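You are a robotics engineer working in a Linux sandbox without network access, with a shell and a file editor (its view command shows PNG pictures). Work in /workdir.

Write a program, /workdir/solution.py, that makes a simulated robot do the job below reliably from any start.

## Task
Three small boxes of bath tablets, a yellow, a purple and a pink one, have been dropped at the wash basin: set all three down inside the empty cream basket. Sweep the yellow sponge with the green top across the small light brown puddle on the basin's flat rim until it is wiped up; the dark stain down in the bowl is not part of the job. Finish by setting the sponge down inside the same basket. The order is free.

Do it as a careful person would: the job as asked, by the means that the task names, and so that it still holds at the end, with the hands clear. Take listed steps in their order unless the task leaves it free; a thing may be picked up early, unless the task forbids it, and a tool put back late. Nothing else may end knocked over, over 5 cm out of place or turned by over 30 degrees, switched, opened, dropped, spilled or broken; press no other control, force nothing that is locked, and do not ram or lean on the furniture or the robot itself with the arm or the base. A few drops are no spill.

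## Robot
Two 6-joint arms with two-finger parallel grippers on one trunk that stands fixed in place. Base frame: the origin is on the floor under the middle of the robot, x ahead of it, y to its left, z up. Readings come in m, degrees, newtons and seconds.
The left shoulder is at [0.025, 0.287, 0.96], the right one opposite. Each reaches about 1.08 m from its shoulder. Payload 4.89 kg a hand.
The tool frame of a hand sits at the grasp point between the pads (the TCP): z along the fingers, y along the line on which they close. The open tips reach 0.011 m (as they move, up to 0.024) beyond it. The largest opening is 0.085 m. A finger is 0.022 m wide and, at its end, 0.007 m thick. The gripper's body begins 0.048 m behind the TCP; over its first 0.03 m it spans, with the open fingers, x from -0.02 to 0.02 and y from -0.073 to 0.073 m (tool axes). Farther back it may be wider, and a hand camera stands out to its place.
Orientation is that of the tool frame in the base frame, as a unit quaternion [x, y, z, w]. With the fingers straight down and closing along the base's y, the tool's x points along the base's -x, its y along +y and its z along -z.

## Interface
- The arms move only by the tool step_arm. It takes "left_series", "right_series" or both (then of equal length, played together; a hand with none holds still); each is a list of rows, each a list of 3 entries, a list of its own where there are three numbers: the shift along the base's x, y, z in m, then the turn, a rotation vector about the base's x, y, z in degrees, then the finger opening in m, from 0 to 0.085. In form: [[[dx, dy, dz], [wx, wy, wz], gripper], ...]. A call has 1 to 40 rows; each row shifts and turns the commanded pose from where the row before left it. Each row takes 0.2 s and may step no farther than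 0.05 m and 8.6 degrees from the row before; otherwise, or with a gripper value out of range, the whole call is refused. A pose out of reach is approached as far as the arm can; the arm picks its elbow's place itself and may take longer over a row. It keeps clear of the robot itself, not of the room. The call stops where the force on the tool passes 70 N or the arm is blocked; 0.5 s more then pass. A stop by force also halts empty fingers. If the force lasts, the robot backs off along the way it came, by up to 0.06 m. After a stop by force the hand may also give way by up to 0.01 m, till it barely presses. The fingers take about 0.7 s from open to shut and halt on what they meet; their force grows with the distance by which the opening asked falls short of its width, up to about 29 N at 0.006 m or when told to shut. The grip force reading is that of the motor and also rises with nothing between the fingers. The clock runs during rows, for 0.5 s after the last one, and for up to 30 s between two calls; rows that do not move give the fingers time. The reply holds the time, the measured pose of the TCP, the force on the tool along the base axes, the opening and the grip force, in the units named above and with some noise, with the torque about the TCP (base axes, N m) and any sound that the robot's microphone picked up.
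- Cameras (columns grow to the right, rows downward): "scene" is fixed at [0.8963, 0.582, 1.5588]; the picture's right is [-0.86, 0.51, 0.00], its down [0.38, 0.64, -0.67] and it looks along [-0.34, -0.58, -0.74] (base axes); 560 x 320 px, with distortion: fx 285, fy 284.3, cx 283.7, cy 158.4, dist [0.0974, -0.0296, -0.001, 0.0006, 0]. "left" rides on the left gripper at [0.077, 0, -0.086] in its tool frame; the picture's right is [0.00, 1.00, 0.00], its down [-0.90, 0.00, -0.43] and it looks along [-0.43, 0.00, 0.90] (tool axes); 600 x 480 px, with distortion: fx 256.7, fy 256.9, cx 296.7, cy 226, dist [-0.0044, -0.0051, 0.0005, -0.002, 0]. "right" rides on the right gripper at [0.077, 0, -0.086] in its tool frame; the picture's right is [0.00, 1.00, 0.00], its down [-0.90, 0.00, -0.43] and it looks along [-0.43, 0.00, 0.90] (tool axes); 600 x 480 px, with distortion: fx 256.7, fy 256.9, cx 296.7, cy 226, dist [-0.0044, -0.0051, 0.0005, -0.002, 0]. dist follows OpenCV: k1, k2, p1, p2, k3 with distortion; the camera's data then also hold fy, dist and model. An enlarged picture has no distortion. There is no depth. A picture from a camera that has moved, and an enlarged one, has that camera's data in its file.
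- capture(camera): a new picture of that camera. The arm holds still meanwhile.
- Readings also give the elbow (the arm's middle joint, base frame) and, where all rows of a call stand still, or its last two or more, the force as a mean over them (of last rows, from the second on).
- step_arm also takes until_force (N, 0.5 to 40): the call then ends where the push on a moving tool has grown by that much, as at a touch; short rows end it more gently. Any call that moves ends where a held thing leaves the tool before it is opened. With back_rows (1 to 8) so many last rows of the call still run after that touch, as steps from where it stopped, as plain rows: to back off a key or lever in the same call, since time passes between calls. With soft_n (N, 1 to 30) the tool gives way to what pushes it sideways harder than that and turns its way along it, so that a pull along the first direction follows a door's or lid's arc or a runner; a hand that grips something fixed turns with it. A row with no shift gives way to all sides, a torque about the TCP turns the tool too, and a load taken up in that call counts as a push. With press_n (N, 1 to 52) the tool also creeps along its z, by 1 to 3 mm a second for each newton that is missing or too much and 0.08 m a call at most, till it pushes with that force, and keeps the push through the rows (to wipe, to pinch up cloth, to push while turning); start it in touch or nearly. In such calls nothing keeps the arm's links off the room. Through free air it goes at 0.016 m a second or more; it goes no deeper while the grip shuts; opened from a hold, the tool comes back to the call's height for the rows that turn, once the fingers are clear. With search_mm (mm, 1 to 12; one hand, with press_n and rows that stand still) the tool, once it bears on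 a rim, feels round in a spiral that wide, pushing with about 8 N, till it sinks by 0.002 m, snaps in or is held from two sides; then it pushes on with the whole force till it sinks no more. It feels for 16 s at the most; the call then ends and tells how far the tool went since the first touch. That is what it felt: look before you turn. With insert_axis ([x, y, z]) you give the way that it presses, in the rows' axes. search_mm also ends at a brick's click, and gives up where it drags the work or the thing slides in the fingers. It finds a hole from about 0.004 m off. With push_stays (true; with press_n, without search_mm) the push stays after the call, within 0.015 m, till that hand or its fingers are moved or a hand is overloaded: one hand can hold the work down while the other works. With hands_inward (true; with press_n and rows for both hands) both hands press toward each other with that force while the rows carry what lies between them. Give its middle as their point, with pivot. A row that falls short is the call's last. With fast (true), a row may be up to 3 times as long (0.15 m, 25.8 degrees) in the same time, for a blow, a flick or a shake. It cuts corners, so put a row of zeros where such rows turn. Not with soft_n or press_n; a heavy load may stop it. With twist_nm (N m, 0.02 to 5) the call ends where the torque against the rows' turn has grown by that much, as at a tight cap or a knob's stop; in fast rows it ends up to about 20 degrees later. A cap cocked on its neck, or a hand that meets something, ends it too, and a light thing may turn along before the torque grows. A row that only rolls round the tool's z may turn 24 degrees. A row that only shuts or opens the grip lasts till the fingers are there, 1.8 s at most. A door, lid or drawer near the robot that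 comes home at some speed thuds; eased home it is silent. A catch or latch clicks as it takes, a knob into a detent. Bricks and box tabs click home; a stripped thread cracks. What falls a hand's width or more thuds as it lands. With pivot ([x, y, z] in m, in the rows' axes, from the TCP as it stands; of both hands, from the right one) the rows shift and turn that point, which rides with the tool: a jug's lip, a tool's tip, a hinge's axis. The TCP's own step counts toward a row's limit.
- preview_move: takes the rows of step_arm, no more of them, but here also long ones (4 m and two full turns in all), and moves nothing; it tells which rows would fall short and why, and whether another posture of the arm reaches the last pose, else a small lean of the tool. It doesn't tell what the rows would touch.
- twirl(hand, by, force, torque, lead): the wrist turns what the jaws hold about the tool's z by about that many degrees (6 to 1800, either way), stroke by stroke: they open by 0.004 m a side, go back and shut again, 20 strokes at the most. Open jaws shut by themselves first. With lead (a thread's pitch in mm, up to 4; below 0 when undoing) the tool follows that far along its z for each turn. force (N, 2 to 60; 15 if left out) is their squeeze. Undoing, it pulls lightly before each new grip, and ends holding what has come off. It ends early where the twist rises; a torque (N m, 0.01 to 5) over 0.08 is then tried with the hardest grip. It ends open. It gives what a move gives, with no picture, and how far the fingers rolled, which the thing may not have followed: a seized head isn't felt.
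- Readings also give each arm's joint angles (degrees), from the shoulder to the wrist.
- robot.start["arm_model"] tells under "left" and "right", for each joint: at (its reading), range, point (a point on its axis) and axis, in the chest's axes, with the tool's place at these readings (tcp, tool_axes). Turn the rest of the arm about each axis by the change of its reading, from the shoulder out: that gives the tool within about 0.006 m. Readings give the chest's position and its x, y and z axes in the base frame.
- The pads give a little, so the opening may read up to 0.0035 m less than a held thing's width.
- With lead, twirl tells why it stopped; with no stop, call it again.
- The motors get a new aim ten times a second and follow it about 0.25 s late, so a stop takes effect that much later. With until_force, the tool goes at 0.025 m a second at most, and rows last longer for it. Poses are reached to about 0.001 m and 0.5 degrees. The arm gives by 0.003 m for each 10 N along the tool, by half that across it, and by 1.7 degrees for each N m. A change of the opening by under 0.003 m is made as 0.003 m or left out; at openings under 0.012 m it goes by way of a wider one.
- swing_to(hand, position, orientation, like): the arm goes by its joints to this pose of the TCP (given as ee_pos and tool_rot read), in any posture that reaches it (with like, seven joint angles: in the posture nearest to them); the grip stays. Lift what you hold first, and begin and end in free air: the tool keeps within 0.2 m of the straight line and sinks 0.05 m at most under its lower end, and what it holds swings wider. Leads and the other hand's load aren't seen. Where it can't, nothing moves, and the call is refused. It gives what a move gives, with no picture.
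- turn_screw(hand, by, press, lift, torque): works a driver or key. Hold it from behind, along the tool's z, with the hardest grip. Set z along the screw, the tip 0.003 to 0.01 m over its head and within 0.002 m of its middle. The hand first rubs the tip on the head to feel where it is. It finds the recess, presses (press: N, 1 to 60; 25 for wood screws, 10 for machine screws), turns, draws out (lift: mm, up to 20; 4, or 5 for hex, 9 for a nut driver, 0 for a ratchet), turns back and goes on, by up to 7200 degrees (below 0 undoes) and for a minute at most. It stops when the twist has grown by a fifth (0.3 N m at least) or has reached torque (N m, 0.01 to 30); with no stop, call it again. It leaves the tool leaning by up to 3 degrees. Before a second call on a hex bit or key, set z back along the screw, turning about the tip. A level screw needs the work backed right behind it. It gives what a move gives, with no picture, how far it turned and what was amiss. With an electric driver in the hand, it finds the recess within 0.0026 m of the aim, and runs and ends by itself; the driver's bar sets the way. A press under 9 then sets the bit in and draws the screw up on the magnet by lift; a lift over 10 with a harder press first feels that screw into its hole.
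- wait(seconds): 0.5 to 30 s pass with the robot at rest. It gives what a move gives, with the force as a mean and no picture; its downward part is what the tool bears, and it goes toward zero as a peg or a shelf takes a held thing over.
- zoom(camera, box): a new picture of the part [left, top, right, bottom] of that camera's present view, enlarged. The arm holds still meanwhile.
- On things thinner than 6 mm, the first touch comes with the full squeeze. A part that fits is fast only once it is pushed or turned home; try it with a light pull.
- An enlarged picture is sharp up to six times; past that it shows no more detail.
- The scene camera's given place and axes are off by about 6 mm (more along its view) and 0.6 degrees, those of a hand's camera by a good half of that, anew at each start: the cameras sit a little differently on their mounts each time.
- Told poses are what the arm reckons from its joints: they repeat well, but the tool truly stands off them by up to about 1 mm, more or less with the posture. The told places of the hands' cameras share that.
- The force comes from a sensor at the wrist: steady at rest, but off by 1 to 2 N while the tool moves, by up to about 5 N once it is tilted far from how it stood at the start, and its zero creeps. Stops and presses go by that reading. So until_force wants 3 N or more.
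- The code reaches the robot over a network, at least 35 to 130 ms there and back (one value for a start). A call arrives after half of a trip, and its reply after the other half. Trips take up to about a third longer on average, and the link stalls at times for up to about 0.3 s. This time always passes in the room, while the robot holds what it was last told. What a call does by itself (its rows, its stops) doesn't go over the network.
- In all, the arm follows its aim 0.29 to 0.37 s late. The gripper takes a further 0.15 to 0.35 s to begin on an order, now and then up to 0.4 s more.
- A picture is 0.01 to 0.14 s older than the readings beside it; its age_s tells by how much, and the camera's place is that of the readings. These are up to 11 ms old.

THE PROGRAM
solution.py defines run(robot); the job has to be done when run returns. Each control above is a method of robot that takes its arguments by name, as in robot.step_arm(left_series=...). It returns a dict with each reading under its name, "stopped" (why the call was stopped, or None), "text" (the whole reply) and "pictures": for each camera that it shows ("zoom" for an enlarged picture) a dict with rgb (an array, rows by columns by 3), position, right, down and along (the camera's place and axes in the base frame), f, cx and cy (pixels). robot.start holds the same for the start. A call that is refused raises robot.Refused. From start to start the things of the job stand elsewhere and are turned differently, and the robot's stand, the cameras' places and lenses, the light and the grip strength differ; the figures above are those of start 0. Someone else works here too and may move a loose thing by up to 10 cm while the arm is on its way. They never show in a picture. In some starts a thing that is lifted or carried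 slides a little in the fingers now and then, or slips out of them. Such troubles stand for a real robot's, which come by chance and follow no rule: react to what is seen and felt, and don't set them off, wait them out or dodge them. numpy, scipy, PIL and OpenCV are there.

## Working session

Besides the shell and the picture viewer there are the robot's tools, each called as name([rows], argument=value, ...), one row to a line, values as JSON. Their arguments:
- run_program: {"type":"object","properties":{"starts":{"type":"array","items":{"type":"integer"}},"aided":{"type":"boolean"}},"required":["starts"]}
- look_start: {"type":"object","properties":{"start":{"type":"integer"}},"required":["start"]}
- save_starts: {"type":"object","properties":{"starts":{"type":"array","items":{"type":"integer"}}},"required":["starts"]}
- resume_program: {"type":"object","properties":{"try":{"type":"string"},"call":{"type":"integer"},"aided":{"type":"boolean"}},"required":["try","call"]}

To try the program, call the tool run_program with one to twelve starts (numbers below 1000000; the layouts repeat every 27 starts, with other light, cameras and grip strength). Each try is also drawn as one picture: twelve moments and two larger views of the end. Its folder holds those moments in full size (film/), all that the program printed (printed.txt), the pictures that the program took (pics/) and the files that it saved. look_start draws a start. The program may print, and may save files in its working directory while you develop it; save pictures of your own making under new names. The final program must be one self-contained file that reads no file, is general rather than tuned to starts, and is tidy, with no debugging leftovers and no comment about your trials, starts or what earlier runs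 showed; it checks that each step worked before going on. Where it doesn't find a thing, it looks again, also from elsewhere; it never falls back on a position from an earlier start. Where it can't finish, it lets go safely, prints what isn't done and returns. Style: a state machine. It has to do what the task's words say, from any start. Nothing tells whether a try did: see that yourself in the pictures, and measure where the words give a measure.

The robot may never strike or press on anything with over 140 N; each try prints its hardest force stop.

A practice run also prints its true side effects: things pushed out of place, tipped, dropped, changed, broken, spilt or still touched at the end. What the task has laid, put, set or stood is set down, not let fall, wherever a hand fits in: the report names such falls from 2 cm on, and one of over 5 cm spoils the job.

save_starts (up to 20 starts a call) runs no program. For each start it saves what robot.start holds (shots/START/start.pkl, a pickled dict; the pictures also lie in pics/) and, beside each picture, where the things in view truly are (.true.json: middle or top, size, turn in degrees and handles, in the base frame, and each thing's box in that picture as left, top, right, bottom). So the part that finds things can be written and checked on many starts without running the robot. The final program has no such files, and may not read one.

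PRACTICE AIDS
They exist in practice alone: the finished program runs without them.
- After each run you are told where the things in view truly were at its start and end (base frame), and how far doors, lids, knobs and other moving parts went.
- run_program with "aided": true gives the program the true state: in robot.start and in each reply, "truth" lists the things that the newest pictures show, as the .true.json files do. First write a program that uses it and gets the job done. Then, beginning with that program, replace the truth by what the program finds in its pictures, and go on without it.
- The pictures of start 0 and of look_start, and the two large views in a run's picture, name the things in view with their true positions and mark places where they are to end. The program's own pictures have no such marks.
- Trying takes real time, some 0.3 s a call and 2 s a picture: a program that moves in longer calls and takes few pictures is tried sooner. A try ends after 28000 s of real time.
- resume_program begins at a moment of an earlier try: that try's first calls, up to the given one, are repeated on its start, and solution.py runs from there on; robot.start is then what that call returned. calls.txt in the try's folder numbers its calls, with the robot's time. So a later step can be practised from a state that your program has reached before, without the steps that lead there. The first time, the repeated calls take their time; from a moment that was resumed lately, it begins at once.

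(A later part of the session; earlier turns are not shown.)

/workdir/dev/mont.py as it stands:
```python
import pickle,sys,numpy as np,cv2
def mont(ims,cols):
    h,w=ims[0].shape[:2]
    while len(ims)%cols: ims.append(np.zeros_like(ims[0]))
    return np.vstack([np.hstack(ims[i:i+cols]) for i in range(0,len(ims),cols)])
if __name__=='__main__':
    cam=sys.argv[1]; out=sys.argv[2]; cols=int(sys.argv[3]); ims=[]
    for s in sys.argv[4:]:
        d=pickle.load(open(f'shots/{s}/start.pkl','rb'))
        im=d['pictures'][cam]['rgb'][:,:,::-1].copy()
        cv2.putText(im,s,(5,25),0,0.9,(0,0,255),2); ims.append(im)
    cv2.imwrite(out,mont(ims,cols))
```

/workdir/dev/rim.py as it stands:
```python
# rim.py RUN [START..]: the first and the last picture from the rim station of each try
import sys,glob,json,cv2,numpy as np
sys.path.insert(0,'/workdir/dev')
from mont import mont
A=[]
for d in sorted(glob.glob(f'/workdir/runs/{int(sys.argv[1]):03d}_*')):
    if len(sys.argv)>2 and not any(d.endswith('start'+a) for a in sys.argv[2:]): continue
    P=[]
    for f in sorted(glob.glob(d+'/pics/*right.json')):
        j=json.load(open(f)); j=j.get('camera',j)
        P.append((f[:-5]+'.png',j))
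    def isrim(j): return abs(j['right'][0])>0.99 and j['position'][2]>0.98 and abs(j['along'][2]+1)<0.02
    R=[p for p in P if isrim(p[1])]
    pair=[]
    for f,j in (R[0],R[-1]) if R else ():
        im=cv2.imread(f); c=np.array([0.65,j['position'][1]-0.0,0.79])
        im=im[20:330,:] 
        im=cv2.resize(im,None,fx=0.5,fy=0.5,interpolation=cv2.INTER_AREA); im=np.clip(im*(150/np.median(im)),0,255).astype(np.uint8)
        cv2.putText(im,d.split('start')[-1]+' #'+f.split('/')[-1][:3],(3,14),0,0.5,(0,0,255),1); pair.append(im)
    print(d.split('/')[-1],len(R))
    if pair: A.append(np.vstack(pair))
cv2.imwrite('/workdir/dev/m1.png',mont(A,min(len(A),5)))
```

run_program(starts=[1018,1019,1020,1021,1022,1023,1024,1025,1026,2053,3081,4109])

```text
start 1018: the program ran to its end; ended at 356 s after 141 calls; force stops 0; side effects: none; picture: runs/024_start1018/film.png
truly, at the start (base frame, m): yuzu bath tablet box middle [0.809, -0.067, 0.673], turned -171.0 degrees; soap basket top [0.775, 0.255, 0.793], turned -84.0 degrees; lavender bath tablet box middle [0.691, -0.112, 0.673], turned -70.0 degrees; blossom bath tablet box middle [0.863, -0.227, 0.673], turned -51.0 degrees; sponge middle [0.75, -0.47, 0.806]; hand towel middle [0.623, -0.571, 1.028], its own corners [[0.677, -0.541, 0.791], [0.555, -0.566, 0.771], [0.555, -0.575, 0.836], [0.686, -0.583, 0.842]], 5% lying open; toothbrush middle [0.851, -0.476, 0.885], turned 10.0 degrees; soap basket middle [0.771, 0.254, 0.833], turned -84.0 degrees; rinsing cup middle [0.795, -0.555, 0.833], turned -90.0 degrees; toothbrush middle [0.911, -0.405, 0.875], turned -90.0 degrees; toothbrush middle [0.913, -0.435, 0.875], turned -30.0 degrees; toothpaste tube middle [0.875, -0.518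, 0.867], turned -100.0 degrees; white toothbrush stand middle [0.85, -0.472, 0.812], turned -80.0 degrees
truly, at the end (base frame, m): yuzu bath tablet box middle [0.829, 0.265, 0.824]; soap basket top [0.775, 0.255, 0.793], turned -84.0 degrees; lavender bath tablet box middle [0.825, 0.299, 0.824]; blossom bath tablet box middle [0.833, 0.23, 0.824]; sponge middle [0.724, 0.243, 0.81], turned 96.0 degrees; hand towel middle [0.623, -0.571, 1.028], its own corners [[0.677, -0.541, 0.791], [0.555, -0.566, 0.771], [0.555, -0.575, 0.836], [0.686, -0.583, 0.842]], 5% lying open; soap basket middle [0.771, 0.254, 0.833], turned -84.0 degrees; toothbrush middle [0.851, -0.476, 0.885], turned 10.0 degrees; rinsing cup middle [0.795, -0.555, 0.833], turned -90.0 degrees; mirror heater switch middle [1.003, 0.128, 1.179], turned to -10.0 degrees (shut -10.0, open 10.0); tissue box middle [0.601, 0.582, 1.038], turned -76.0 degrees; white toothbrush stand middle [0.85, -0.472, 0.812], turned -80.0 degrees; mirror light switch middle [1.003, 0.128, 1.214], turned to -10.0 degrees (shut -10.0, open 10.0); toothbrush middle [0.911, -0.405, 0.875], turned -90.0 degrees; toothbrush middle [0.913, -0.435, 0.875], turned -30.0 degrees
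truly, parts that move: mirror heater switch turns from -10 (shut) to 10 (open) degrees: -10 at the start, -10 to -10 on the way, -10 at the end; mirror light switch turns from -10 (shut) to 10 (open) degrees: -10 at the start, -10 to -10 on the way, -10 at the end; drain knob slides from 0 (shut) to 24 (open) mm: -0 at the start, -0 to -0 on the way, -0 at the end; pop-up plug slides from 0 (shut) to 12 (open) mm: 12 at the start, 12 to 12 on the way, 12 at the end; right vanity door turns from 0 (shut) to 86 (open) degrees: 0 at the start, 0 to 0 on the way, 0 at the end; basin tap turns from 0 (shut) to 28 (open) degrees: -0 at the start, -0 to -0 on the way, -0 at the end; small vanity drawer slides from 0 (shut) to 336 (open) mm: 0 at the start, 0 to 0 on the way, 0 at the end
Done: the rim is dry and all lies in the basket.

start 1019: the program ran to its end; ended at 312 s after 123 calls; force stops 0; side effects: none; picture: runs/024_start1019/film.png
truly, at the start (base frame, m): yuzu bath tablet box middle [0.804, -0.078, 0.673], turned 55.0 degrees; soap basket top [0.775, 0.305, 0.793], turned -84.0 degrees; lavender bath tablet box middle [0.668, -0.101, 0.673], turned 122.0 degrees; blossom bath tablet box middle [0.872, -0.147, 0.673], turned -50.0 degrees; sponge middle [0.75, -0.42, 0.806]; hand towel middle [0.623, -0.52, 1.028], its own corners [[0.677, -0.491, 0.791], [0.555, -0.516, 0.771], [0.555, -0.525, 0.836], [0.686, -0.533, 0.842]], 5% lying open; soap basket middle [0.771, 0.305, 0.833], turned -84.0 degrees; toothbrush middle [0.851, -0.425, 0.885], turned 10.0 degrees; rinsing cup middle [0.795, -0.505, 0.833], turned -90.0 degrees; white toothbrush stand middle [0.85, -0.422, 0.812], turned -80.0 degrees
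truly, at the end (base frame, m): yuzu bath tablet box middle [0.828, 0.316, 0.824]; soap basket top [0.775, 0.305, 0.793], turned -84.0 degrees; lavender bath tablet box middle [0.824, 0.348, 0.824]; blossom bath tablet box middle [0.833, 0.282, 0.824]; sponge middle [0.724, 0.299, 0.81], turned 97.0 degrees; hand towel middle [0.623, -0.52, 1.028], its own corners [[0.677, -0.491, 0.791], [0.555, -0.516, 0.771], [0.555, -0.525, 0.836], [0.686, -0.533, 0.842]], 5% lying open; soap basket middle [0.771, 0.305, 0.833], turned -84.0 degrees; washer power button middle [0.424, 0.542, 0.98], slid to -0.0 (shut 0.0, open 0.003); toothbrush middle [0.851, -0.425, 0.885], turned 10.0 degrees; rinsing cup middle [0.795, -0.505, 0.833], turned -90.0 degrees; mirror heater switch middle [1.003, 0.178, 1.179], turned to -10.0 degrees (shut -10.0, open 10.0); tissue box middle [0.601, 0.632, 1.038], turned -76.0 degrees; mirror light switch middle [1.003, 0.178, 1.214], turned to -10.0 degrees (shut -10.0, open 10.0); white toothbrush stand middle [0.85, -0.422, 0.812], turned -80.0 degrees; washer start button middle [0.424, 0.602, 0.98], slid to -0.0 (shut 0.0, open 0.003); toothbrush middle [0.911, -0.355, 0.875], turned -90.0 degrees
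truly, parts that move: mirror heater switch turns from -10 (shut) to 10 (open) degrees: -10 at the start, -10 to -10 on the way, -10 at the end; mirror light switch turns from -10 (shut) to 10 (open) degrees: -10 at the start, -10 to -10 on the way, -10 at the end; washer power button slides from 0 (shut) to 3 (open) mm: -0 at the start, -0 to -0 on the way, -0 at the end; drain knob slides from 0 (shut) to 24 (open) mm: -0 at the start, -0 to -0 on the way, -0 at the end; pop-up plug slides from 0 (shut) to 12 (open) mm: 12 at the start, 12 to 12 on the way, 12 at the end; left vanity door turns from 0 (shut) to 100 (open) degrees: 0 at the start, 0 to 0 on the way, 0 at the end; right vanity door turns from 0 (shut) to 86 (open) degrees: 0 at the start, 0 to 0 on the way, 0 at the end; basin tap turns from 0 (shut) to 28 (open) degrees: -0 at the start, -0 to -0 on the way, -0 at the end
Done: the rim is dry and all lies in the basket.

start 1020: the program ran to its end; ended at 343 s after 126 calls; force stops 0; side effects: none; picture: runs/024_start1020/film.png
truly, at the start (base frame, m): yuzu bath tablet box middle [0.828, -0.004, 0.673], turned -9.0 degrees; soap basket top [0.775, 0.305, 0.793], turned -84.0 degrees; lavender bath tablet box middle [0.689, -0.098, 0.673], turned -96.0 degrees; blossom bath tablet box middle [0.812, -0.158, 0.673], turned -120.0 degrees; sponge middle [0.75, -0.42, 0.806]; hand towel middle [0.623, -0.52, 1.028], its own corners [[0.677, -0.491, 0.791], [0.555, -0.516, 0.771], [0.555, -0.525, 0.836], [0.686, -0.533, 0.842]], 5% lying open; soap basket middle [0.771, 0.305, 0.833], turned -84.0 degrees
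truly, at the end (base frame, m): yuzu bath tablet box middle [0.826, 0.351, 0.824]; soap basket top [0.775, 0.305, 0.793], turned -84.0 degrees; lavender bath tablet box middle [0.831, 0.314, 0.824]; blossom bath tablet box middle [0.834, 0.281, 0.824]; sponge middle [0.724, 0.298, 0.81], turned 96.0 degrees; hand towel middle [0.623, -0.52, 1.028], its own corners [[0.677, -0.491, 0.791], [0.555, -0.516, 0.771], [0.555, -0.525, 0.836], [0.686, -0.533, 0.842]], 5% lying open; soap basket middle [0.771, 0.305, 0.833], turned -84.0 degrees; washer power button middle [0.424, 0.542, 0.98], slid to -0.0 (shut 0.0, open 0.003); toothbrush middle [0.851, -0.425, 0.885], turned 10.0 degrees; rinsing cup middle [0.795, -0.505, 0.833], turned -90.0 degrees; tissue box middle [0.601, 0.632, 1.038], turned -76.0 degrees; mirror heater switch middle [1.003, 0.178, 1.179], turned to -10.0 degrees (shut -10.0, open 10.0); mirror light switch middle [1.003, 0.178, 1.214], turned to -10.0 degrees (shut -10.0, open 10.0); white toothbrush stand middle [0.85, -0.422, 0.812], turned -80.0 degrees; toothbrush middle [0.911, -0.355, 0.875], turned -90.0 degrees; flat tray middle [0.601, 0.637, 1.043], turned -76.0 degrees
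truly, parts that move: mirror heater switch turns from -10 (shut) to 10 (open) degrees: -10 at the start, -10 to -10 on the way, -10 at the end; mirror light switch turns from -10 (shut) to 10 (open) degrees: -10 at the start, -10 to -10 on the way, -10 at the end; drain knob slides from 0 (shut) to 24 (open) mm: -0 at the start, -0 to -0 on the way, -0 at the end; pop-up plug slides from 0 (shut) to 12 (open) mm: 12 at the start, 12 to 12 on the way, 12 at the end; left vanity door turns from 0 (shut) to 100 (open) degrees: 0 at the start, 0 to 0 on the way, 0 at the end; basin tap turns from 0 (shut) to 28 (open) degrees: -0 at the start, -0 to -0 on the way, -0 at the end; small vanity drawer slides from 0 (shut) to 336 (open) mm: 0 at the start, 0 to 0 on the way, 0 at the end; right vanity door turns from 0 (shut) to 86 (open) degrees: 0 at the start, 0 to 0 on the way, 0 at the end
Done: the rim is dry and all lies in the basket.

start 1021: the program ran to its end; ended at 288 s after 111 calls; force stops 0; side effects: none; picture: runs/024_start1021/film.png
truly, at the start (base frame, m): yuzu bath tablet box middle [0.788, 0.071, 0.673], turned -91.0 degrees; soap basket top [0.775, 0.355, 0.793], turned -84.0 degrees; lavender bath tablet box middle [0.684, -0.054, 0.673], turned -88.0 degrees; blossom bath tablet box middle [0.8, -0.112, 0.673], turned -102.0 degrees; sponge middle [0.75, -0.37, 0.806]; hand towel middle [0.623, -0.471, 1.028], its own corners [[0.677, -0.441, 0.791], [0.555, -0.466, 0.771], [0.555, -0.475, 0.836], [0.686, -0.483, 0.842]], 5% lying open; soap basket middle [0.771, 0.354, 0.833], turned -84.0 degrees; toothbrush middle [0.851, -0.376, 0.885], turned 10.0 degrees; rinsing cup middle [0.795, -0.455, 0.833], turned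 -90.0 degrees; white toothbrush stand middle [0.85, -0.372, 0.812], turned -80.0 degrees; toothbrush middle [0.911, -0.305, 0.875], turned -90.0 degrees
truly, at the end (base frame, m): yuzu bath tablet box middle [0.831, 0.365, 0.824]; soap basket top [0.775, 0.355, 0.793], turned -84.0 degrees; lavender bath tablet box middle [0.826, 0.401, 0.824]; blossom bath tablet box middle [0.833, 0.327, 0.824]; sponge middle [0.724, 0.348, 0.81], turned 98.0 degrees; hand towel middle [0.623, -0.471, 1.028], its own corners [[0.677, -0.441, 0.791], [0.555, -0.466, 0.771], [0.555, -0.475, 0.836], [0.686, -0.483, 0.842]], 5% lying open; soap basket middle [0.771, 0.354, 0.833], turned -84.0 degrees; toothbrush middle [0.851, -0.376, 0.885], turned 10.0 degrees; rinsing cup middle [0.795, -0.455, 0.833], turned -90.0 degrees; mirror heater switch middle [1.003, 0.228, 1.179], turned to -10.0 degrees (shut -10.0, open 10.0); tissue box middle [0.601, 0.682, 1.038], turned -76.0 degrees; white toothbrush stand middle [0.85, -0.372, 0.812], turned -80.0 degrees; mirror light switch middle [1.003, 0.228, 1.214], turned to -10.0 degrees (shut -10.0, open 10.0); toothbrush middle [0.911, -0.305, 0.875], turned -90.0 degrees; flat tray middle [0.602, 0.687, 1.043], turned -76.0 degrees
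truly, parts that move: mirror heater switch turns from -10 (shut) to 10 (open) degrees: -10 at the start, -10 to -10 on the way, -10 at the end; mirror light switch turns from -10 (shut) to 10 (open) degrees: -10 at the start, -10 to -10 on the way, -10 at the end; drain knob slides from 0 (shut) to 24 (open) mm: -0 at the start, -0 to -0 on the way, -0 at the end; pop-up plug slides from 0 (shut) to 12 (open) mm: 12 at the start, 12 to 12 on the way, 12 at the end; basin tap turns from 0 (shut) to 28 (open) degrees: -0 at the start, -0 to -0 on the way, -0 at the end; left vanity door turns from 0 (shut) to 100 (open) degrees: 0 at the start, 0 to 0 on the way, 0 at the end; right vanity door turns from 0 (shut) to 86 (open) degrees: 0 at the start, 0 to 0 on the way, 0 at the end
Done: the rim is dry and all lies in the basket.

start 1022: the program ran to its end; ended at 419 s after 169 calls; force stops 0; side effects: none; picture: runs/024_start1022/film.png
truly, at the start (base frame, m): yuzu bath tablet box middle [0.751, 0.049, 0.673], turned -20.0 degrees; soap basket top [0.775, 0.305, 0.793], turned -84.0 degrees; lavender bath tablet box middle [0.697, -0.076, 0.673], turned 159.0 degrees; blossom bath tablet box middle [0.798, -0.122, 0.673], turned -6.0 degrees; sponge middle [0.75, -0.42, 0.806]; hand towel middle [0.623, -0.521, 1.028], its own corners [[0.677, -0.491, 0.791], [0.555, -0.516, 0.771], [0.555, -0.525, 0.836], [0.686, -0.533, 0.842]], 5% lying open; soap basket middle [0.771, 0.304, 0.833], turned -84.0 degrees; toothbrush middle [0.851, -0.426, 0.885], turned 10.0 degrees; washer power button middle [0.424, 0.542, 0.98], slid to -0.0 (shut 0.0, open 0.003)
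truly, at the end (base frame, m): yuzu bath tablet box middle [0.825, 0.351, 0.824]; soap basket top [0.775, 0.305, 0.793], turned -84.0 degrees; lavender bath tablet box middle [0.832, 0.282, 0.824]; blossom bath tablet box middle [0.828, 0.319, 0.824]; sponge middle [0.724, 0.301, 0.81]; hand towel middle [0.623, -0.521, 1.028], its own corners [[0.677, -0.491, 0.791], [0.555, -0.516, 0.771], [0.555, -0.525, 0.836], [0.686, -0.533, 0.842]], 5% lying open; soap basket middle [0.771, 0.304, 0.833], turned -84.0 degrees; washer power button middle [0.424, 0.542, 0.98], slid to -0.0 (shut 0.0, open 0.003); toothbrush middle [0.851, -0.426, 0.885], turned 10.0 degrees; rinsing cup middle [0.795, -0.505, 0.833], turned -90.0 degrees; tissue box middle [0.601, 0.632, 1.038], turned -76.0 degrees; washer start button middle [0.424, 0.602, 0.98], slid to -0.0 (shut 0.0, open 0.003); flat tray middle [0.602, 0.637, 1.043], turned -76.0 degrees; white toothbrush stand middle [0.85, -0.422, 0.812], turned -80.0 degrees; toothbrush middle [0.911, -0.355, 0.875], turned -90.0 degrees
truly, parts that move: washer power button slides from 0 (shut) to 3 (open) mm: -0 at the start, -0 to -0 on the way, -0 at the end; pop-up plug slides from 0 (shut) to 12 (open) mm: 12 at the start, 12 to 12 on the way, 12 at the end; left vanity door turns from 0 (shut) to 100 (open) degrees: 0 at the start, 0 to 0 on the way, 0 at the end; right vanity door turns from 0 (shut) to 86 (open) degrees: 0 at the start, 0 to 0 on the way, 0 at the end; washer start button slides from 0 (shut) to 3 (open) mm: -0 at the start, -0 to -0 on the way, -0 at the end
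grasp, purple box: it is not in the hand
grasp, pink box: it is not in the hand
Done: the rim is dry and all lies in the basket.

start 1023: the program ran to its end; ended at 317 s after 128 calls; force stops 0; side effects: none; picture: runs/024_start1023/film.png
truly, at the start (base frame, m): yuzu bath tablet box middle [0.815, 0.077, 0.673], turned 75.0 degrees; soap basket top [0.775, 0.305, 0.793], turned -84.0 degrees; lavender bath tablet box middle [0.744, -0.11, 0.673], turned -32.0 degrees; blossom bath tablet box middle [0.864, -0.133, 0.673], turned 9.0 degrees; sponge middle [0.75, -0.42, 0.806]; hand towel middle [0.623, -0.521, 1.028], its own corners [[0.677, -0.491, 0.791], [0.555, -0.516, 0.771], [0.555, -0.525, 0.836], [0.686, -0.533, 0.842]], 5% lying open; soap basket middle [0.771, 0.304, 0.833], turned -84.0 degrees; toothbrush middle [0.851, -0.426, 0.885], turned 10.0 degrees; rinsing cup middle [0.795, -0.505, 0.833], turned -90.0 degrees
truly, at the end (base frame, m): yuzu bath tablet box middle [0.832, 0.318, 0.824]; soap basket top [0.775, 0.305, 0.793], turned -84.0 degrees; lavender bath tablet box middle [0.827, 0.35, 0.824]; blossom bath tablet box middle [0.835, 0.282, 0.824]; sponge middle [0.726, 0.299, 0.81], turned 97.0 degrees; hand towel middle [0.623, -0.521, 1.028], its own corners [[0.677, -0.491, 0.791], [0.555, -0.516, 0.771], [0.555, -0.525, 0.836], [0.686, -0.533, 0.842]], 5% lying open; soap basket middle [0.771, 0.304, 0.833], turned -84.0 degrees; toothbrush middle [0.851, -0.426, 0.885], turned 10.0 degrees; rinsing cup middle [0.795, -0.505, 0.833], turned -90.0 degrees; tissue box middle [0.601, 0.632, 1.038], turned -76.0 degrees; mirror heater switch middle [1.003, 0.178, 1.179], turned to -10.0 degrees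 (shut -10.0, open 10.0); mirror light switch middle [1.003, 0.178, 1.214], turned to -10.0 degrees (shut -10.0, open 10.0); flat tray middle [0.602, 0.637, 1.043], turned -76.0 degrees; white toothbrush stand middle [0.85, -0.422, 0.812], turned -80.0 degrees; toothbrush middle [0.911, -0.355, 0.875], turned -90.0 degrees
truly, parts that move: mirror heater switch turns from -10 (shut) to 10 (open) degrees: -10 at the start, -10 to -10 on the way, -10 at the end; mirror light switch turns from -10 (shut) to 10 (open) degrees: -10 at the start, -10 to -10 on the way, -10 at the end; skin milk flip cap turns from 0 (shut) to 150 (open) degrees: -0 at the start, -0 to -0 on the way, -0 at the end; drain knob slides from 0 (shut) to 24 (open) mm: -0 at the start, -0 to -0 on the way, -0 at the end; pop-up plug slides from 0 (shut) to 12 (open) mm: 12 at the start, 12 to 12 on the way, 12 at the end; basin tap turns from 0 (shut) to 28 (open) degrees: -0 at the start, -0 to -0 on the way, -0 at the end; right vanity door turns from 0 (shut) to 86 (open) degrees: 0 at the start, 0 to 0 on the way, 0 at the end
Done: the rim is dry and all lies in the basket.

start 1024: the program ran to its end; ended at 367 s after 143 calls; force stops 0; side effects: none; picture: runs/024_start1024/film.png
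truly, at the start (base frame, m): yuzu bath tablet box middle [0.828, -0.118, 0.673], turned 66.0 degrees; soap basket top [0.775, 0.255, 0.793], turned -84.0 degrees; lavender bath tablet box middle [0.708, -0.166, 0.673], turned 122.0 degrees; blossom bath tablet box middle [0.828, -0.236, 0.673], turned 7.0 degrees; sponge middle [0.75, -0.47, 0.806]; hand towel middle [0.623, -0.571, 1.028], its own corners [[0.677, -0.541, 0.791], [0.555, -0.566, 0.771], [0.555, -0.575, 0.836], [0.686, -0.583, 0.842]], 5% lying open; soap basket middle [0.771, 0.254, 0.833], turned -84.0 degrees; washer power button middle [0.424, 0.492, 0.98], slid to -0.0 (shut 0.0, open 0.003); toothbrush middle [0.851, -0.476, 0.885], turned 10.0 degrees
truly, at the end (base frame, m): yuzu bath tablet box middle [0.825, 0.297, 0.824]; soap basket top [0.775, 0.255, 0.793], turned -84.0 degrees; lavender bath tablet box middle [0.83, 0.266, 0.824]; blossom bath tablet box middle [0.833, 0.23, 0.824]; sponge middle [0.723, 0.247, 0.81], turned 96.0 degrees; hand towel middle [0.623, -0.571, 1.028], its own corners [[0.677, -0.541, 0.791], [0.555, -0.566, 0.771], [0.555, -0.575, 0.836], [0.686, -0.583, 0.842]], 5% lying open; soap basket middle [0.771, 0.254, 0.833], turned -84.0 degrees; washer power button middle [0.424, 0.492, 0.98], slid to -0.0 (shut 0.0, open 0.003); toothbrush middle [0.851, -0.476, 0.885], turned 10.0 degrees; rinsing cup middle [0.795, -0.555, 0.833], turned -90.0 degrees; mirror heater switch middle [1.003, 0.128, 1.179], turned to -10.0 degrees (shut -10.0, open 10.0); tissue box middle [0.601, 0.582, 1.038], turned -76.0 degrees; white toothbrush stand middle [0.85, -0.472, 0.812], turned -80.0 degrees; mirror light switch middle [1.003, 0.128, 1.214], turned to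 -10.0 degrees (shut -10.0, open 10.0); washer start button middle [0.424, 0.552, 0.98], slid to -0.0 (shut 0.0, open 0.003); toothbrush middle [0.911, -0.405, 0.875], turned -90.0 degrees
truly, parts that move: washer power button slides from 0 (shut) to 3 (open) mm: -0 at the start, -0 to -0 on the way, -0 at the end; mirror heater switch turns from -10 (shut) to 10 (open) degrees: -10 at the start, -10 to -10 on the way, -10 at the end; mirror light switch turns from -10 (shut) to 10 (open) degrees: -10 at the start, -10 to -10 on the way, -10 at the end; drain knob slides from 0 (shut) to 24 (open) mm: -0 at the start, -0 to -0 on the way, -0 at the end; pop-up plug slides from 0 (shut) to 12 (open) mm: 12 at the start, 12 to 12 on the way, 12 at the end; basin tap turns from 0 (shut) to 28 (open) degrees: -0 at the start, -0 to -0 on the way, -0 at the end; right vanity door turns from 0 (shut) to 86 (open) degrees: 0 at the start, 0 to 0 on the way, 0 at the end; washer start button slides from 0 (shut) to 3 (open) mm: -0 at the start, -0 to -0 on the way, -0 at the end
Done: the rim is dry and all lies in the basket.

start 1025: the program ran to its end; ended at 335 s after 126 calls; force stops 0; side effects: none; picture: runs/024_start1025/film.png
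truly, at the start (base frame, m): yuzu bath tablet box middle [0.825, -0.107, 0.673], turned 108.0 degrees; soap basket top [0.775, 0.255, 0.793], turned -84.0 degrees; lavender bath tablet box middle [0.753, -0.123, 0.673], turned 72.0 degrees; blossom bath tablet box middle [0.873, -0.189, 0.673], turned -165.0 degrees; sponge middle [0.75, -0.47, 0.806]; hand towel middle [0.623, -0.571, 1.028], its own corners [[0.677, -0.541, 0.791], [0.555, -0.566, 0.771], [0.555, -0.575, 0.836], [0.686, -0.583, 0.842]], 5% lying open; toothbrush middle [0.851, -0.476, 0.885], turned 10.0 degrees; rinsing cup middle [0.795, -0.555, 0.833], turned -90.0 degrees; toothbrush middle [0.911, -0.405, 0.875], turned -90.0 degrees; toothbrush middle [0.913, -0.435, 0.875], turned -30.0 degrees; white toothbrush stand middle [0.85, -0.472, 0.812], turned -80.0 degrees; toothpaste tube middle [0.875, -0.518, 0.867], turned -100.0 degrees; clear toothbrush stand middle [0.915, -0.418, 0.82], turned -90.0 degrees; toothbrush middle [0.942, -0.547, 0.885], turned -50.0 degrees; tall toothbrush stand middle [0.945, -0.545, 0.825], turned -90.0 degrees; basin tap middle [1.031, -0.375, 0.917], turned to -0.0 degrees (shut 0.0, open 28.0)
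truly, at the end (base frame, m): yuzu bath tablet box middle [0.826, 0.305, 0.824]; soap basket top [0.775, 0.255, 0.793], turned -84.0 degrees; lavender bath tablet box middle [0.829, 0.268, 0.824]; blossom bath tablet box middle [0.834, 0.232, 0.824]; sponge middle [0.724, 0.249, 0.81], turned 96.0 degrees; hand towel middle [0.623, -0.571, 1.028], its own corners [[0.677, -0.541, 0.791], [0.555, -0.566, 0.771], [0.555, -0.575, 0.836], [0.686, -0.583, 0.842]], 5% lying open; soap basket middle [0.771, 0.254, 0.833], turned -84.0 degrees; washer power button middle [0.424, 0.492, 0.98], slid to -0.0 (shut 0.0, open 0.003); toothbrush middle [0.851, -0.476, 0.885], turned 10.0 degrees; rinsing cup middle [0.795, -0.555, 0.833], turned -90.0 degrees; tissue box middle [0.601, 0.582, 1.038], turned -76.0 degrees; mirror heater switch middle [1.003, 0.128, 1.179], turned to -10.0 degrees (shut -10.0, open 10.0); mirror light switch middle [1.003, 0.128, 1.214], turned to -10.0 degrees (shut -10.0, open 10.0); washer start button middle [0.424, 0.552, 0.98], slid to -0.0 (shut 0.0, open 0.003); flat tray middle [0.602, 0.587, 1.043], turned -76.0 degrees; white toothbrush stand middle [0.85, -0.472, 0.812], turned -80.0 degrees
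truly, parts that move: basin tap turns from 0 (shut) to 28 (open) degrees: -0 at the start, -0 to -0 on the way, -0 at the end; mirror heater switch turns from -10 (shut) to 10 (open) degrees: -10 at the start, -10 to -10 on the way, -10 at the end; mirror light switch turns from -10 (shut) to 10 (open) degrees: -10 at the start, -10 to -10 on the way, -10 at the end; washer power button slides from 0 (shut) to 3 (open) mm: -0 at the start, -0 to -0 on the way, -0 at the end; drain knob slides from 0 (shut) to 24 (open) mm: -0 at the start, -0 to -0 on the way, -0 at the end; pop-up plug slides from 0 (shut) to 12 (open) mm: 12 at the start, 12 to 12 on the way, 12 at the end; left vanity door turns from 0 (shut) to 100 (open) degrees: 0 at the start, 0 to 0 on the way, 0 at the end; washer start button slides from 0 (shut) to 3 (open) mm: -0 at the start, -0 to -0 on the way, -0 at the end
Done: the rim is dry and all lies in the basket.

start 1026: the program ran to its end; ended at 289 s after 108 calls; force stops 0; side effects: none; picture: runs/024_start1026/film.png
truly, at the start (base frame, m): yuzu bath tablet box middle [0.854, 0.111, 0.673], turned 123.0 degrees; soap basket top [0.775, 0.355, 0.793], turned -84.0 degrees; lavender bath tablet box middle [0.746, -0.012, 0.673], turned -111.0 degrees; blossom bath tablet box middle [0.825, -0.083, 0.673], turned 177.0 degrees; sponge middle [0.75, -0.37, 0.806]; hand towel middle [0.623, -0.471, 1.028], its own corners [[0.677, -0.441, 0.791], [0.555, -0.466, 0.771], [0.555, -0.475, 0.836], [0.686, -0.483, 0.842]], 5% lying open; soap basket middle [0.771, 0.354, 0.833], turned -84.0 degrees; washer power button middle [0.424, 0.592, 0.98], slid to -0.0 (shut 0.0, open 0.003); tissue box middle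 [0.601, 0.682, 1.038], turned -76.0 degrees; washer lint filter middle [0.78, 0.657, 0.999], turned -90.0 degrees; flat tray middle [0.602, 0.687, 1.043], turned -76.0 degrees; baby oil bottle middle [1.049, 0.329, 1.19], turned -91.0 degrees; toothbrush middle [0.851, -0.376, 0.885], turned 10.0 degrees; skin milk bottle middle [1.054, 0.387, 1.188], turned -93.0 degrees; soap bar middle [0.968, 0.25, 0.802], turned -70.0 degrees; baby oil flip cap middle [1.049, 0.329, 1.256], turned to -0.0 degrees (shut 0.0, open 150.0)
truly, at the end (base frame, m): yuzu bath tablet box middle [0.827, 0.401, 0.824]; soap basket top [0.775, 0.355, 0.793], turned -84.0 degrees; lavender bath tablet box middle [0.831, 0.363, 0.824]; blossom bath tablet box middle [0.835, 0.331, 0.824]; sponge middle [0.725, 0.35, 0.81], turned 96.0 degrees; hand towel middle [0.623, -0.471, 1.028], its own corners [[0.677, -0.441, 0.791], [0.555, -0.466, 0.771], [0.555, -0.475, 0.836], [0.686, -0.483, 0.842]], 5% lying open; soap basket middle [0.771, 0.354, 0.833], turned -84.0 degrees; washer power button middle [0.424, 0.592, 0.98], slid to -0.0 (shut 0.0, open 0.003); toothbrush middle [0.851, -0.376, 0.885], turned 10.0 degrees; rinsing cup middle [0.795, -0.455, 0.833], turned -90.0 degrees; tissue box middle [0.601, 0.682, 1.038], turned -76.0 degrees; white toothbrush stand middle [0.85, -0.372, 0.812], turned -80.0 degrees; washer start button middle [0.424, 0.652, 0.98], slid to -0.0 (shut 0.0, open 0.003); toothbrush middle [0.911, -0.305, 0.875], turned -90.0 degrees; flat tray middle [0.602, 0.687, 1.043], turned -76.0 degrees; toothbrush middle [0.913, -0.335, 0.875], turned -30.0 degrees
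truly, parts that move: washer power button slides from 0 (shut) to 3 (open) mm: -0 at the start, -0 to -0 on the way, -0 at the end; baby oil flip cap turns from 0 (shut) to 150 (open) degrees: -0 at the start, -0 to -0 on the way, -0 at the end; skin milk flip cap turns from 0 (shut) to 150 (open) degrees: -0 at the start, -0 to -0 on the way, -0 at the end; pop-up plug slides from 0 (shut) to 12 (open) mm: 12 at the start, 12 to 12 on the way, 12 at the end; basin tap turns from 0 (shut) to 28 (open) degrees: -0 at the start, -0 to -0 on the way, -0 at the end; left vanity door turns from 0 (shut) to 100 (open) degrees: 0 at the start, 0 to 0 on the way, 0 at the end; washer start button slides from 0 (shut) to 3 (open) mm: -0 at the start, -0 to -0 on the way, -0 at the end
Done: the rim is dry and all lies in the basket.

start 2053: the program ran to its end; ended at 310 s after 123 calls; force stops 0; side effects: none; picture: runs/024_start2053/film.png
truly, at the start (base frame, m): yuzu bath tablet box middle [0.815, -0.014, 0.673], turned -125.0 degrees; soap basket top [0.775, 0.305, 0.793], turned -84.0 degrees; lavender bath tablet box middle [0.692, -0.091, 0.673], turned -132.0 degrees; blossom bath tablet box middle [0.796, -0.113, 0.673], turned -114.0 degrees; sponge middle [0.75, -0.42, 0.806]; hand towel middle [0.623, -0.521, 1.028], its own corners [[0.677, -0.491, 0.791], [0.555, -0.516, 0.771], [0.555, -0.525, 0.836], [0.686, -0.533, 0.842]], 5% lying open; soap basket middle [0.771, 0.304, 0.833], turned -84.0 degrees; toothbrush middle [0.851, -0.426, 0.885], turned 10.0 degrees; mirror heater switch middle [1.003, 0.178, 1.179], turned to -10.0 degrees (shut -10.0, open 10.0); rinsing cup middle [0.795, -0.505, 0.833], turned -90.0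 degrees; mirror light switch middle [1.003, 0.178, 1.214], turned to -10.0 degrees (shut -10.0, open 10.0); washer power button middle [0.424, 0.542, 0.98], slid to -0.0 (shut 0.0, open 0.003); toothbrush middle [0.911, -0.355, 0.875], turned -90.0 degrees; toothbrush middle [0.913, -0.385, 0.875], turned -30.0 degrees
truly, at the end (base frame, m): yuzu bath tablet box middle [0.834, 0.283, 0.824]; soap basket top [0.775, 0.305, 0.793], turned -84.0 degrees; lavender bath tablet box middle [0.827, 0.35, 0.824]; blossom bath tablet box middle [0.83, 0.317, 0.824]; sponge middle [0.726, 0.301, 0.81], turned 96.0 degrees; hand towel middle [0.623, -0.521, 1.028], its own corners [[0.677, -0.491, 0.791], [0.555, -0.516, 0.771], [0.555, -0.525, 0.836], [0.686, -0.533, 0.842]], 5% lying open; soap basket middle [0.771, 0.304, 0.833], turned -84.0 degrees; washer power button middle [0.424, 0.542, 0.98], slid to -0.0 (shut 0.0, open 0.003); toothbrush middle [0.851, -0.426, 0.885], turned 10.0 degrees; rinsing cup middle [0.795, -0.505, 0.833], turned -90.0 degrees; tissue box middle [0.601, 0.632, 1.038], turned -76.0 degrees; mirror heater switch middle [1.003, 0.178, 1.179], turned to -10.0 degrees (shut -10.0, open 10.0); flat tray middle [0.602, 0.637, 1.043], turned -76.0 degrees; mirror light switch middle [1.003, 0.178, 1.214], turned to -10.0 degrees (shut -10.0, open 10.0); white toothbrush stand middle [0.85, -0.422, 0.812], turned -80.0 degrees; toothbrush middle [0.911, -0.355, 0.875], turned -90.0 degrees
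truly, parts that move: mirror heater switch turns from -10 (shut) to 10 (open) degrees: -10 at the start, -10 to -10 on the way, -10 at the end; mirror light switch turns from -10 (shut) to 10 (open) degrees: -10 at the start, -10 to -10 on the way, -10 at the end; washer power button slides from 0 (shut) to 3 (open) mm: -0 at the start, -0 to -0 on the way, -0 at the end; skin milk flip cap turns from 0 (shut) to 150 (open) degrees: -0 at the start, -0 to -0 on the way, -0 at the end; drain knob slides from 0 (shut) to 24 (open) mm: -0 at the start, -0 to -0 on the way, -0 at the end; pop-up plug slides from 0 (shut) to 12 (open) mm: 12 at the start, 12 to 12 on the way, 12 at the end; right vanity door turns from 0 (shut) to 86 (open) degrees: 0 at the start, 0 to 0 on the way, 0 at the end; basin tap turns from 0 (shut) to 28 (open) degrees: -0 at the start, -0 to -0 on the way, -0 at the end
Done: the rim is dry and all lies in the basket.

start 3081: the program ran to its end; ended at 386 s after 152 calls; force stops 0; side effects: none; picture: runs/024_start3081/film.png
truly, at the start (base frame, m): yuzu bath tablet box middle [0.78, 0.024, 0.673], turned 19.0 degrees; soap basket top [0.775, 0.305, 0.793], turned -84.0 degrees; lavender bath tablet box middle [0.729, -0.119, 0.673], turned 117.0 degrees; blossom bath tablet box middle [0.807, -0.176, 0.673], turned -35.0 degrees; sponge middle [0.75, -0.42, 0.806]; hand towel middle [0.623, -0.52, 1.028], its own corners [[0.677, -0.491, 0.791], [0.555, -0.516, 0.771], [0.555, -0.525, 0.836], [0.686, -0.533, 0.842]], 5% lying open; soap basket middle [0.771, 0.305, 0.833], turned -84.0 degrees; toothbrush middle [0.851, -0.425, 0.885], turned 10.0 degrees; rinsing cup middle [0.795, -0.505, 0.833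], turned -90.0 degrees
truly, at the end (base frame, m): yuzu bath tablet box middle [0.831, 0.281, 0.824]; soap basket top [0.775, 0.305, 0.793], turned -84.0 degrees; lavender bath tablet box middle [0.823, 0.351, 0.824]; blossom bath tablet box middle [0.827, 0.327, 0.824]; sponge middle [0.723, 0.299, 0.81], turned 97.0 degrees; hand towel middle [0.623, -0.52, 1.028], its own corners [[0.677, -0.491, 0.791], [0.555, -0.516, 0.771], [0.555, -0.525, 0.836], [0.686, -0.533, 0.842]], 5% lying open; soap basket middle [0.771, 0.305, 0.833], turned -84.0 degrees; washer power button middle [0.424, 0.542, 0.98], slid to -0.0 (shut 0.0, open 0.003); toothbrush middle [0.851, -0.425, 0.885], turned 10.0 degrees; rinsing cup middle [0.795, -0.505, 0.833], turned -90.0 degrees; tissue box middle [0.601, 0.632, 1.038], turned -76.0 degrees; mirror heater switch middle [1.003, 0.178, 1.179], turned to -10.0 degrees (shut -10.0, open 10.0); washer start button middle [0.424, 0.602, 0.98], slid to -0.0 (shut 0.0, open 0.003); mirror light switch middle [1.003, 0.178, 1.214], turned to -10.0 degrees (shut -10.0, open 10.0); white toothbrush stand middle [0.85, -0.422, 0.812], turned -80.0 degrees; flat tray middle [0.601, 0.637, 1.043], turned -76.0 degrees
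truly, parts that move: mirror heater switch turns from -10 (shut) to 10 (open) degrees: -10 at the start, -10 to -10 on the way, -10 at the end; mirror light switch turns from -10 (shut) to 10 (open) degrees: -10 at the start, -10 to -10 on the way, -10 at the end; washer power button slides from 0 (shut) to 3 (open) mm: -0 at the start, -0 to -0 on the way, -0 at the end; drain knob slides from 0 (shut) to 24 (open) mm: -0 at the start, -0 to -0 on the way, -0 at the end; pop-up plug slides from 0 (shut) to 12 (open) mm: 12 at the start, 12 to 12 on the way, 12 at the end; basin tap turns from 0 (shut) to 28 (open) degrees: -0 at the start, -0 to -0 on the way, -0 at the end; right vanity door turns from 0 (shut) to 86 (open) degrees: 0 at the start, 0 to 0 on the way, 0 at the end; washer start button slides from 0 (shut) to 3 (open) mm: -0 at the start, -0 to -0 on the way, -0 at the end
grasp, yellow box: it is not in the hand
grasp, yellow box: the left arm was stopped: stopped in row 6 (left hand): the held thing left the tool; the commanded pose is now the measured one
Done: the rim is dry and all lies in the basket.

start 4109: the program ran to its end; ended at 296 s after 112 calls; force stops 0; side effects: none; picture: runs/024_start4109/film.png
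truly, at the start (base frame, m): yuzu bath tablet box middle [0.792, -0.104, 0.673], turned 158.0 degrees; soap basket top [0.775, 0.255, 0.793], turned -84.0 degrees; lavender bath tablet box middle [0.679, -0.133, 0.673], turned 176.0 degrees; blossom bath tablet box middle [0.799, -0.17, 0.673], turned 161.0 degrees; sponge middle [0.75, -0.47, 0.806]; hand towel middle [0.623, -0.571, 1.028], its own corners [[0.677, -0.541, 0.791], [0.555, -0.566, 0.771], [0.555, -0.575, 0.836], [0.686, -0.583, 0.842]], 5% lying open; toothbrush middle [0.851, -0.476, 0.885], turned 10.0 degrees; rinsing cup middle [0.795, -0.555, 0.833], turned -90.0 degrees; toothpaste tube middle [0.875, -0.518, 0.867], turned -100.0 degrees; toothbrush middle [0.913, -0.435, 0.875], turned -30.0 degrees; toothbrush middle [0.911, -0.405, 0.875], turned -90.0 degrees; white toothbrush stand middle [0.85, -0.472, 0.812], turned -80.0 degrees; toothbrush middle [0.942, -0.547, 0.885], turned -50.0 degrees
truly, at the end (base frame, m): yuzu bath tablet box middle [0.824, 0.306, 0.824]; soap basket top [0.775, 0.255, 0.793], turned -84.0 degrees; lavender bath tablet box middle [0.828, 0.276, 0.824]; blossom bath tablet box middle [0.833, 0.234, 0.824]; sponge middle [0.725, 0.25, 0.81], turned 96.0 degrees; hand towel middle [0.623, -0.571, 1.028], its own corners [[0.677, -0.541, 0.791], [0.555, -0.566, 0.771], [0.555, -0.575, 0.836], [0.686, -0.583, 0.842]], 5% lying open; soap basket middle [0.771, 0.254, 0.833], turned -84.0 degrees; washer power button middle [0.424, 0.492, 0.98], slid to -0.0 (shut 0.0, open 0.003); toothbrush middle [0.851, -0.476, 0.885], turned 10.0 degrees; rinsing cup middle [0.795, -0.555, 0.833], turned -90.0 degrees; tissue box middle [0.601, 0.582, 1.038], turned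 -76.0 degrees; mirror heater switch middle [1.003, 0.128, 1.179], turned to -10.0 degrees (shut -10.0, open 10.0); mirror light switch middle [1.003, 0.128, 1.214], turned to -10.0 degrees (shut -10.0, open 10.0); flat tray middle [0.602, 0.587, 1.043], turned -76.0 degrees; white toothbrush stand middle [0.85, -0.472, 0.812], turned -80.0 degrees; toothbrush middle [0.911, -0.405, 0.875], turned -90.0 degrees
truly, parts that move: mirror heater switch turns from -10 (shut) to 10 (open) degrees: -10 at the start, -10 to -10 on the way, -10 at the end; mirror light switch turns from -10 (shut) to 10 (open) degrees: -10 at the start, -10 to -10 on the way, -10 at the end; washer power button slides from 0 (shut) to 3 (open) mm: -0 at the start, -0 to -0 on the way, -0 at the end; drain knob slides from 0 (shut) to 24 (open) mm: -0 at the start, -0 to -0 on the way, -0 at the end; pop-up plug slides from 0 (shut) to 12 (open) mm: 12 at the start, 12 to 12 on the way, 12 at the end; basin tap turns from 0 (shut) to 28 (open) degrees: -0 at the start, -0 to -0 on the way, -0 at the end; right vanity door turns from 0 (shut) to 86 (open) degrees: 0 at the start, 0 to 0 on the way, 0 at the end
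Done: the rim is dry and all lies in the basket.
```

```bash
cd /workdir && ls && cat build.sh && diff dev/final_v1.py dev/final_v2.py | head -200
```

```text
build.sh
dev
pics
runs
shots
solution.py
src
start0
#!/bin/bash
# build.sh dev [drop] | final
cd /workdir
if [ "$1" = final ]; then cat src/p[0-9].py | grep -v 'DEBUG' > solution.py; else cat src/p[0-9].py src/debug.py | sed "s/^_DROP=0/_DROP=${2:-0}/; s/^_SHIFT=0/_SHIFT=${3:-0}/" > solution.py; fi
python -c "import ast;ast.parse(open('solution.py').read())" && wc -l solution.py
261,268d260
< def blobs(mask, least):
<     """Pixel lists of the mask's patches, the largest first."""
<     mask = cv2.morphologyEx(mask.astype(np.uint8), cv2.MORPH_OPEN, np.ones((3, 3), np.uint8))
<     _, labels, stats, _ = cv2.connectedComponentsWithStats(mask)
<     areas = stats[1:, cv2.CC_STAT_AREA]
<     return [np.argwhere(labels == i + 1)[:, ::-1] for i in np.argsort(-areas)[:6] if areas[i] >= least]
< 
< 
286c278
<         self.hidden, self.pads = np.zeros((2,) + self.rgb.shape[:2], bool)
---
>         self.hidden, self.pads, self.glare = np.zeros((3,) + self.rgb.shape[:2], bool)
380,382c372,377
<         # A pale or dim shade may be the thing itself or its mirror image in the glaze.
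<         self.tinge = {"yellow box": tone(46, 64, 0.25, 0.15), "purple box": tone(235, 300, 0.09, 0.15),
<                       "pink box": tone(312, 368, 0.11, 0.25), SPONGE: tone(44, 170, 0.4, 0.05), "cream": light > 1.5}
---
>         self.glare = self.rgb.max(2) > 243
>         # A near shade may be the thing, tinted by what it mirrors, or its own mirror image in the glaze.
>         self.tinge = {"yellow box": tone(46, 64, 0.25, 0.15) | tone(25, 70, 0.35, 0.4),
>                       "purple box": tone(235, 300, 0.09, 0.15) | tone(235, 320, 0.15, 0.4),
>                       "pink box": tone(312, 368, 0.11, 0.25) | tone(295, 380, 0.25, 0.55),
>                       SPONGE: tone(44, 170, 0.4, 0.05), "cream": light > 1.5}
388a384,390
>     def blobs(self, mask, least):
>         """Pixel lists of the mask's patches, the largest first."""
>         mask = cv2.morphologyEx(mask.astype(np.uint8), cv2.MORPH_OPEN, np.ones((3, 3), np.uint8))
>         _, labels, stats, _ = cv2.connectedComponentsWithStats(mask)
>         areas = stats[1:, cv2.CC_STAT_AREA]
>         return [np.argwhere(labels == i + 1)[:, ::-1] for i in np.argsort(-areas)[:6] if areas[i] >= least]
> 
457,458c459,460
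<         samples = a + 0.5 * random.random((count, 1)) * (b - c) + scale * random.normal(size=a.shape) * spread
<         rows, values = np.vstack([rows, samples]), np.concatenate([values, score(samples)])
---
>         trials = a + 0.5 * random.random((count, 1)) * (b - c) + scale * random.normal(size=a.shape) * spread
>         rows, values = np.vstack([rows, trials]), np.concatenate([values, score(trials)])
523,524c525,527
<         """A thing's colour round a place; what might hide it or mirror in it counts neither way."""
<         patch, unknown = view.colour[name] & ~self.others_yellow(name, view), view.hidden | view.tinge[name]
---
>         """A thing's colour round a place; what might hide it, mirror it or outshine it counts neither way."""
>         patch = view.colour[name] & ~self.others_yellow(name, view)
>         unknown = view.hidden | view.tinge[name] | view.glare
537c540
<         for pixels in blobs(patch, 25):  # labels and print lie within the patch's hull
---
>         for pixels in view.blobs(patch, 25):  # labels and print lie within the patch's hull
545c548
<         for pixels in blobs(view.colour[name] & ~self.others_yellow(name, view), 25):
---
>         for pixels in view.blobs(view.colour[name] & ~self.others_yellow(name, view), 25):
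569c572
<                 odd += 0.1 * (block.size[2] > block.size.min()) + (0.1 if "yellow box" in self.things else 1) * no_green
---
>                 odd += 0.1 * (block.size[2] > block.size.min()) + (0.1 if self.in_basket("yellow box") else 1) * no_green
585c588,589
<             fits.append((known, silhouette.likeness(known.corners()[None])[0]))
---
>             leaning = np.abs(known.pose[2, :3]).max() < 0.97
>             fits.append((known, silhouette.likeness(known.corners()[None])[0] - 0.06 * leaning))
629,630c633
<             walls, rod = cream.likeness(transform(poses, body)), brown.likeness(transform(poses, handle))
<             return (1 - weight) * walls + weight * rod
---
>             return (1 - weight) * cream.likeness(transform(poses, body)) + weight * brown.likeness(transform(poses, handle))
638c641
<         for pixels in blobs(view.colour["handle"], 60):
---
>         for pixels in view.blobs(view.colour["handle"], 60):
671c674
<         patches = blobs(wet & seen, 10)
---
>         patches = view.blobs(wet & seen, 10)
872c875
<     BOX_SLOTS = [(0.054, 0.04), (0.054, 0.005), (0.054, -0.03)]  # abreast in the far half of the basket
---
>     BOX_SLOTS = [(0.054, v) for v in (0.04, 0.028, 0.018, 0.005, -0.008, -0.03, -0.037)]  # abreast in the far half
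1016c1019
<         level = (Basin.PROFILE[1, 0] - share) * scale > 0.8 * half
---
>         level = (Basin.PROFILE[1, 0] - share) * scale > 0.043
1350a1354,1356
>         if self.world.things[self.name].differs_by(planned) > 0.012 and self.looks < 4:
>             arm.rise(Planner.HOVER)
>             return State.PLAN
1419c1425,1426
<             if sole > self.target[2, 3] - self.grip.size[2] / 2 + 0.01:
---
>             doubt = min(0.012 + 0.004 * self.troubles[self.name], 0.028)  # touch outweighs sight if it repeats
>             if sole > self.target[2, 3] - self.grip.size[2] / 2 + doubt:
```

```bash
cd /workdir && python dev/rim.py 24 2>&1 | tail -5
```

```text
024_start1025 2
024_start1026 2
024_start2053 2
024_start3081 2
024_start4109 2
```

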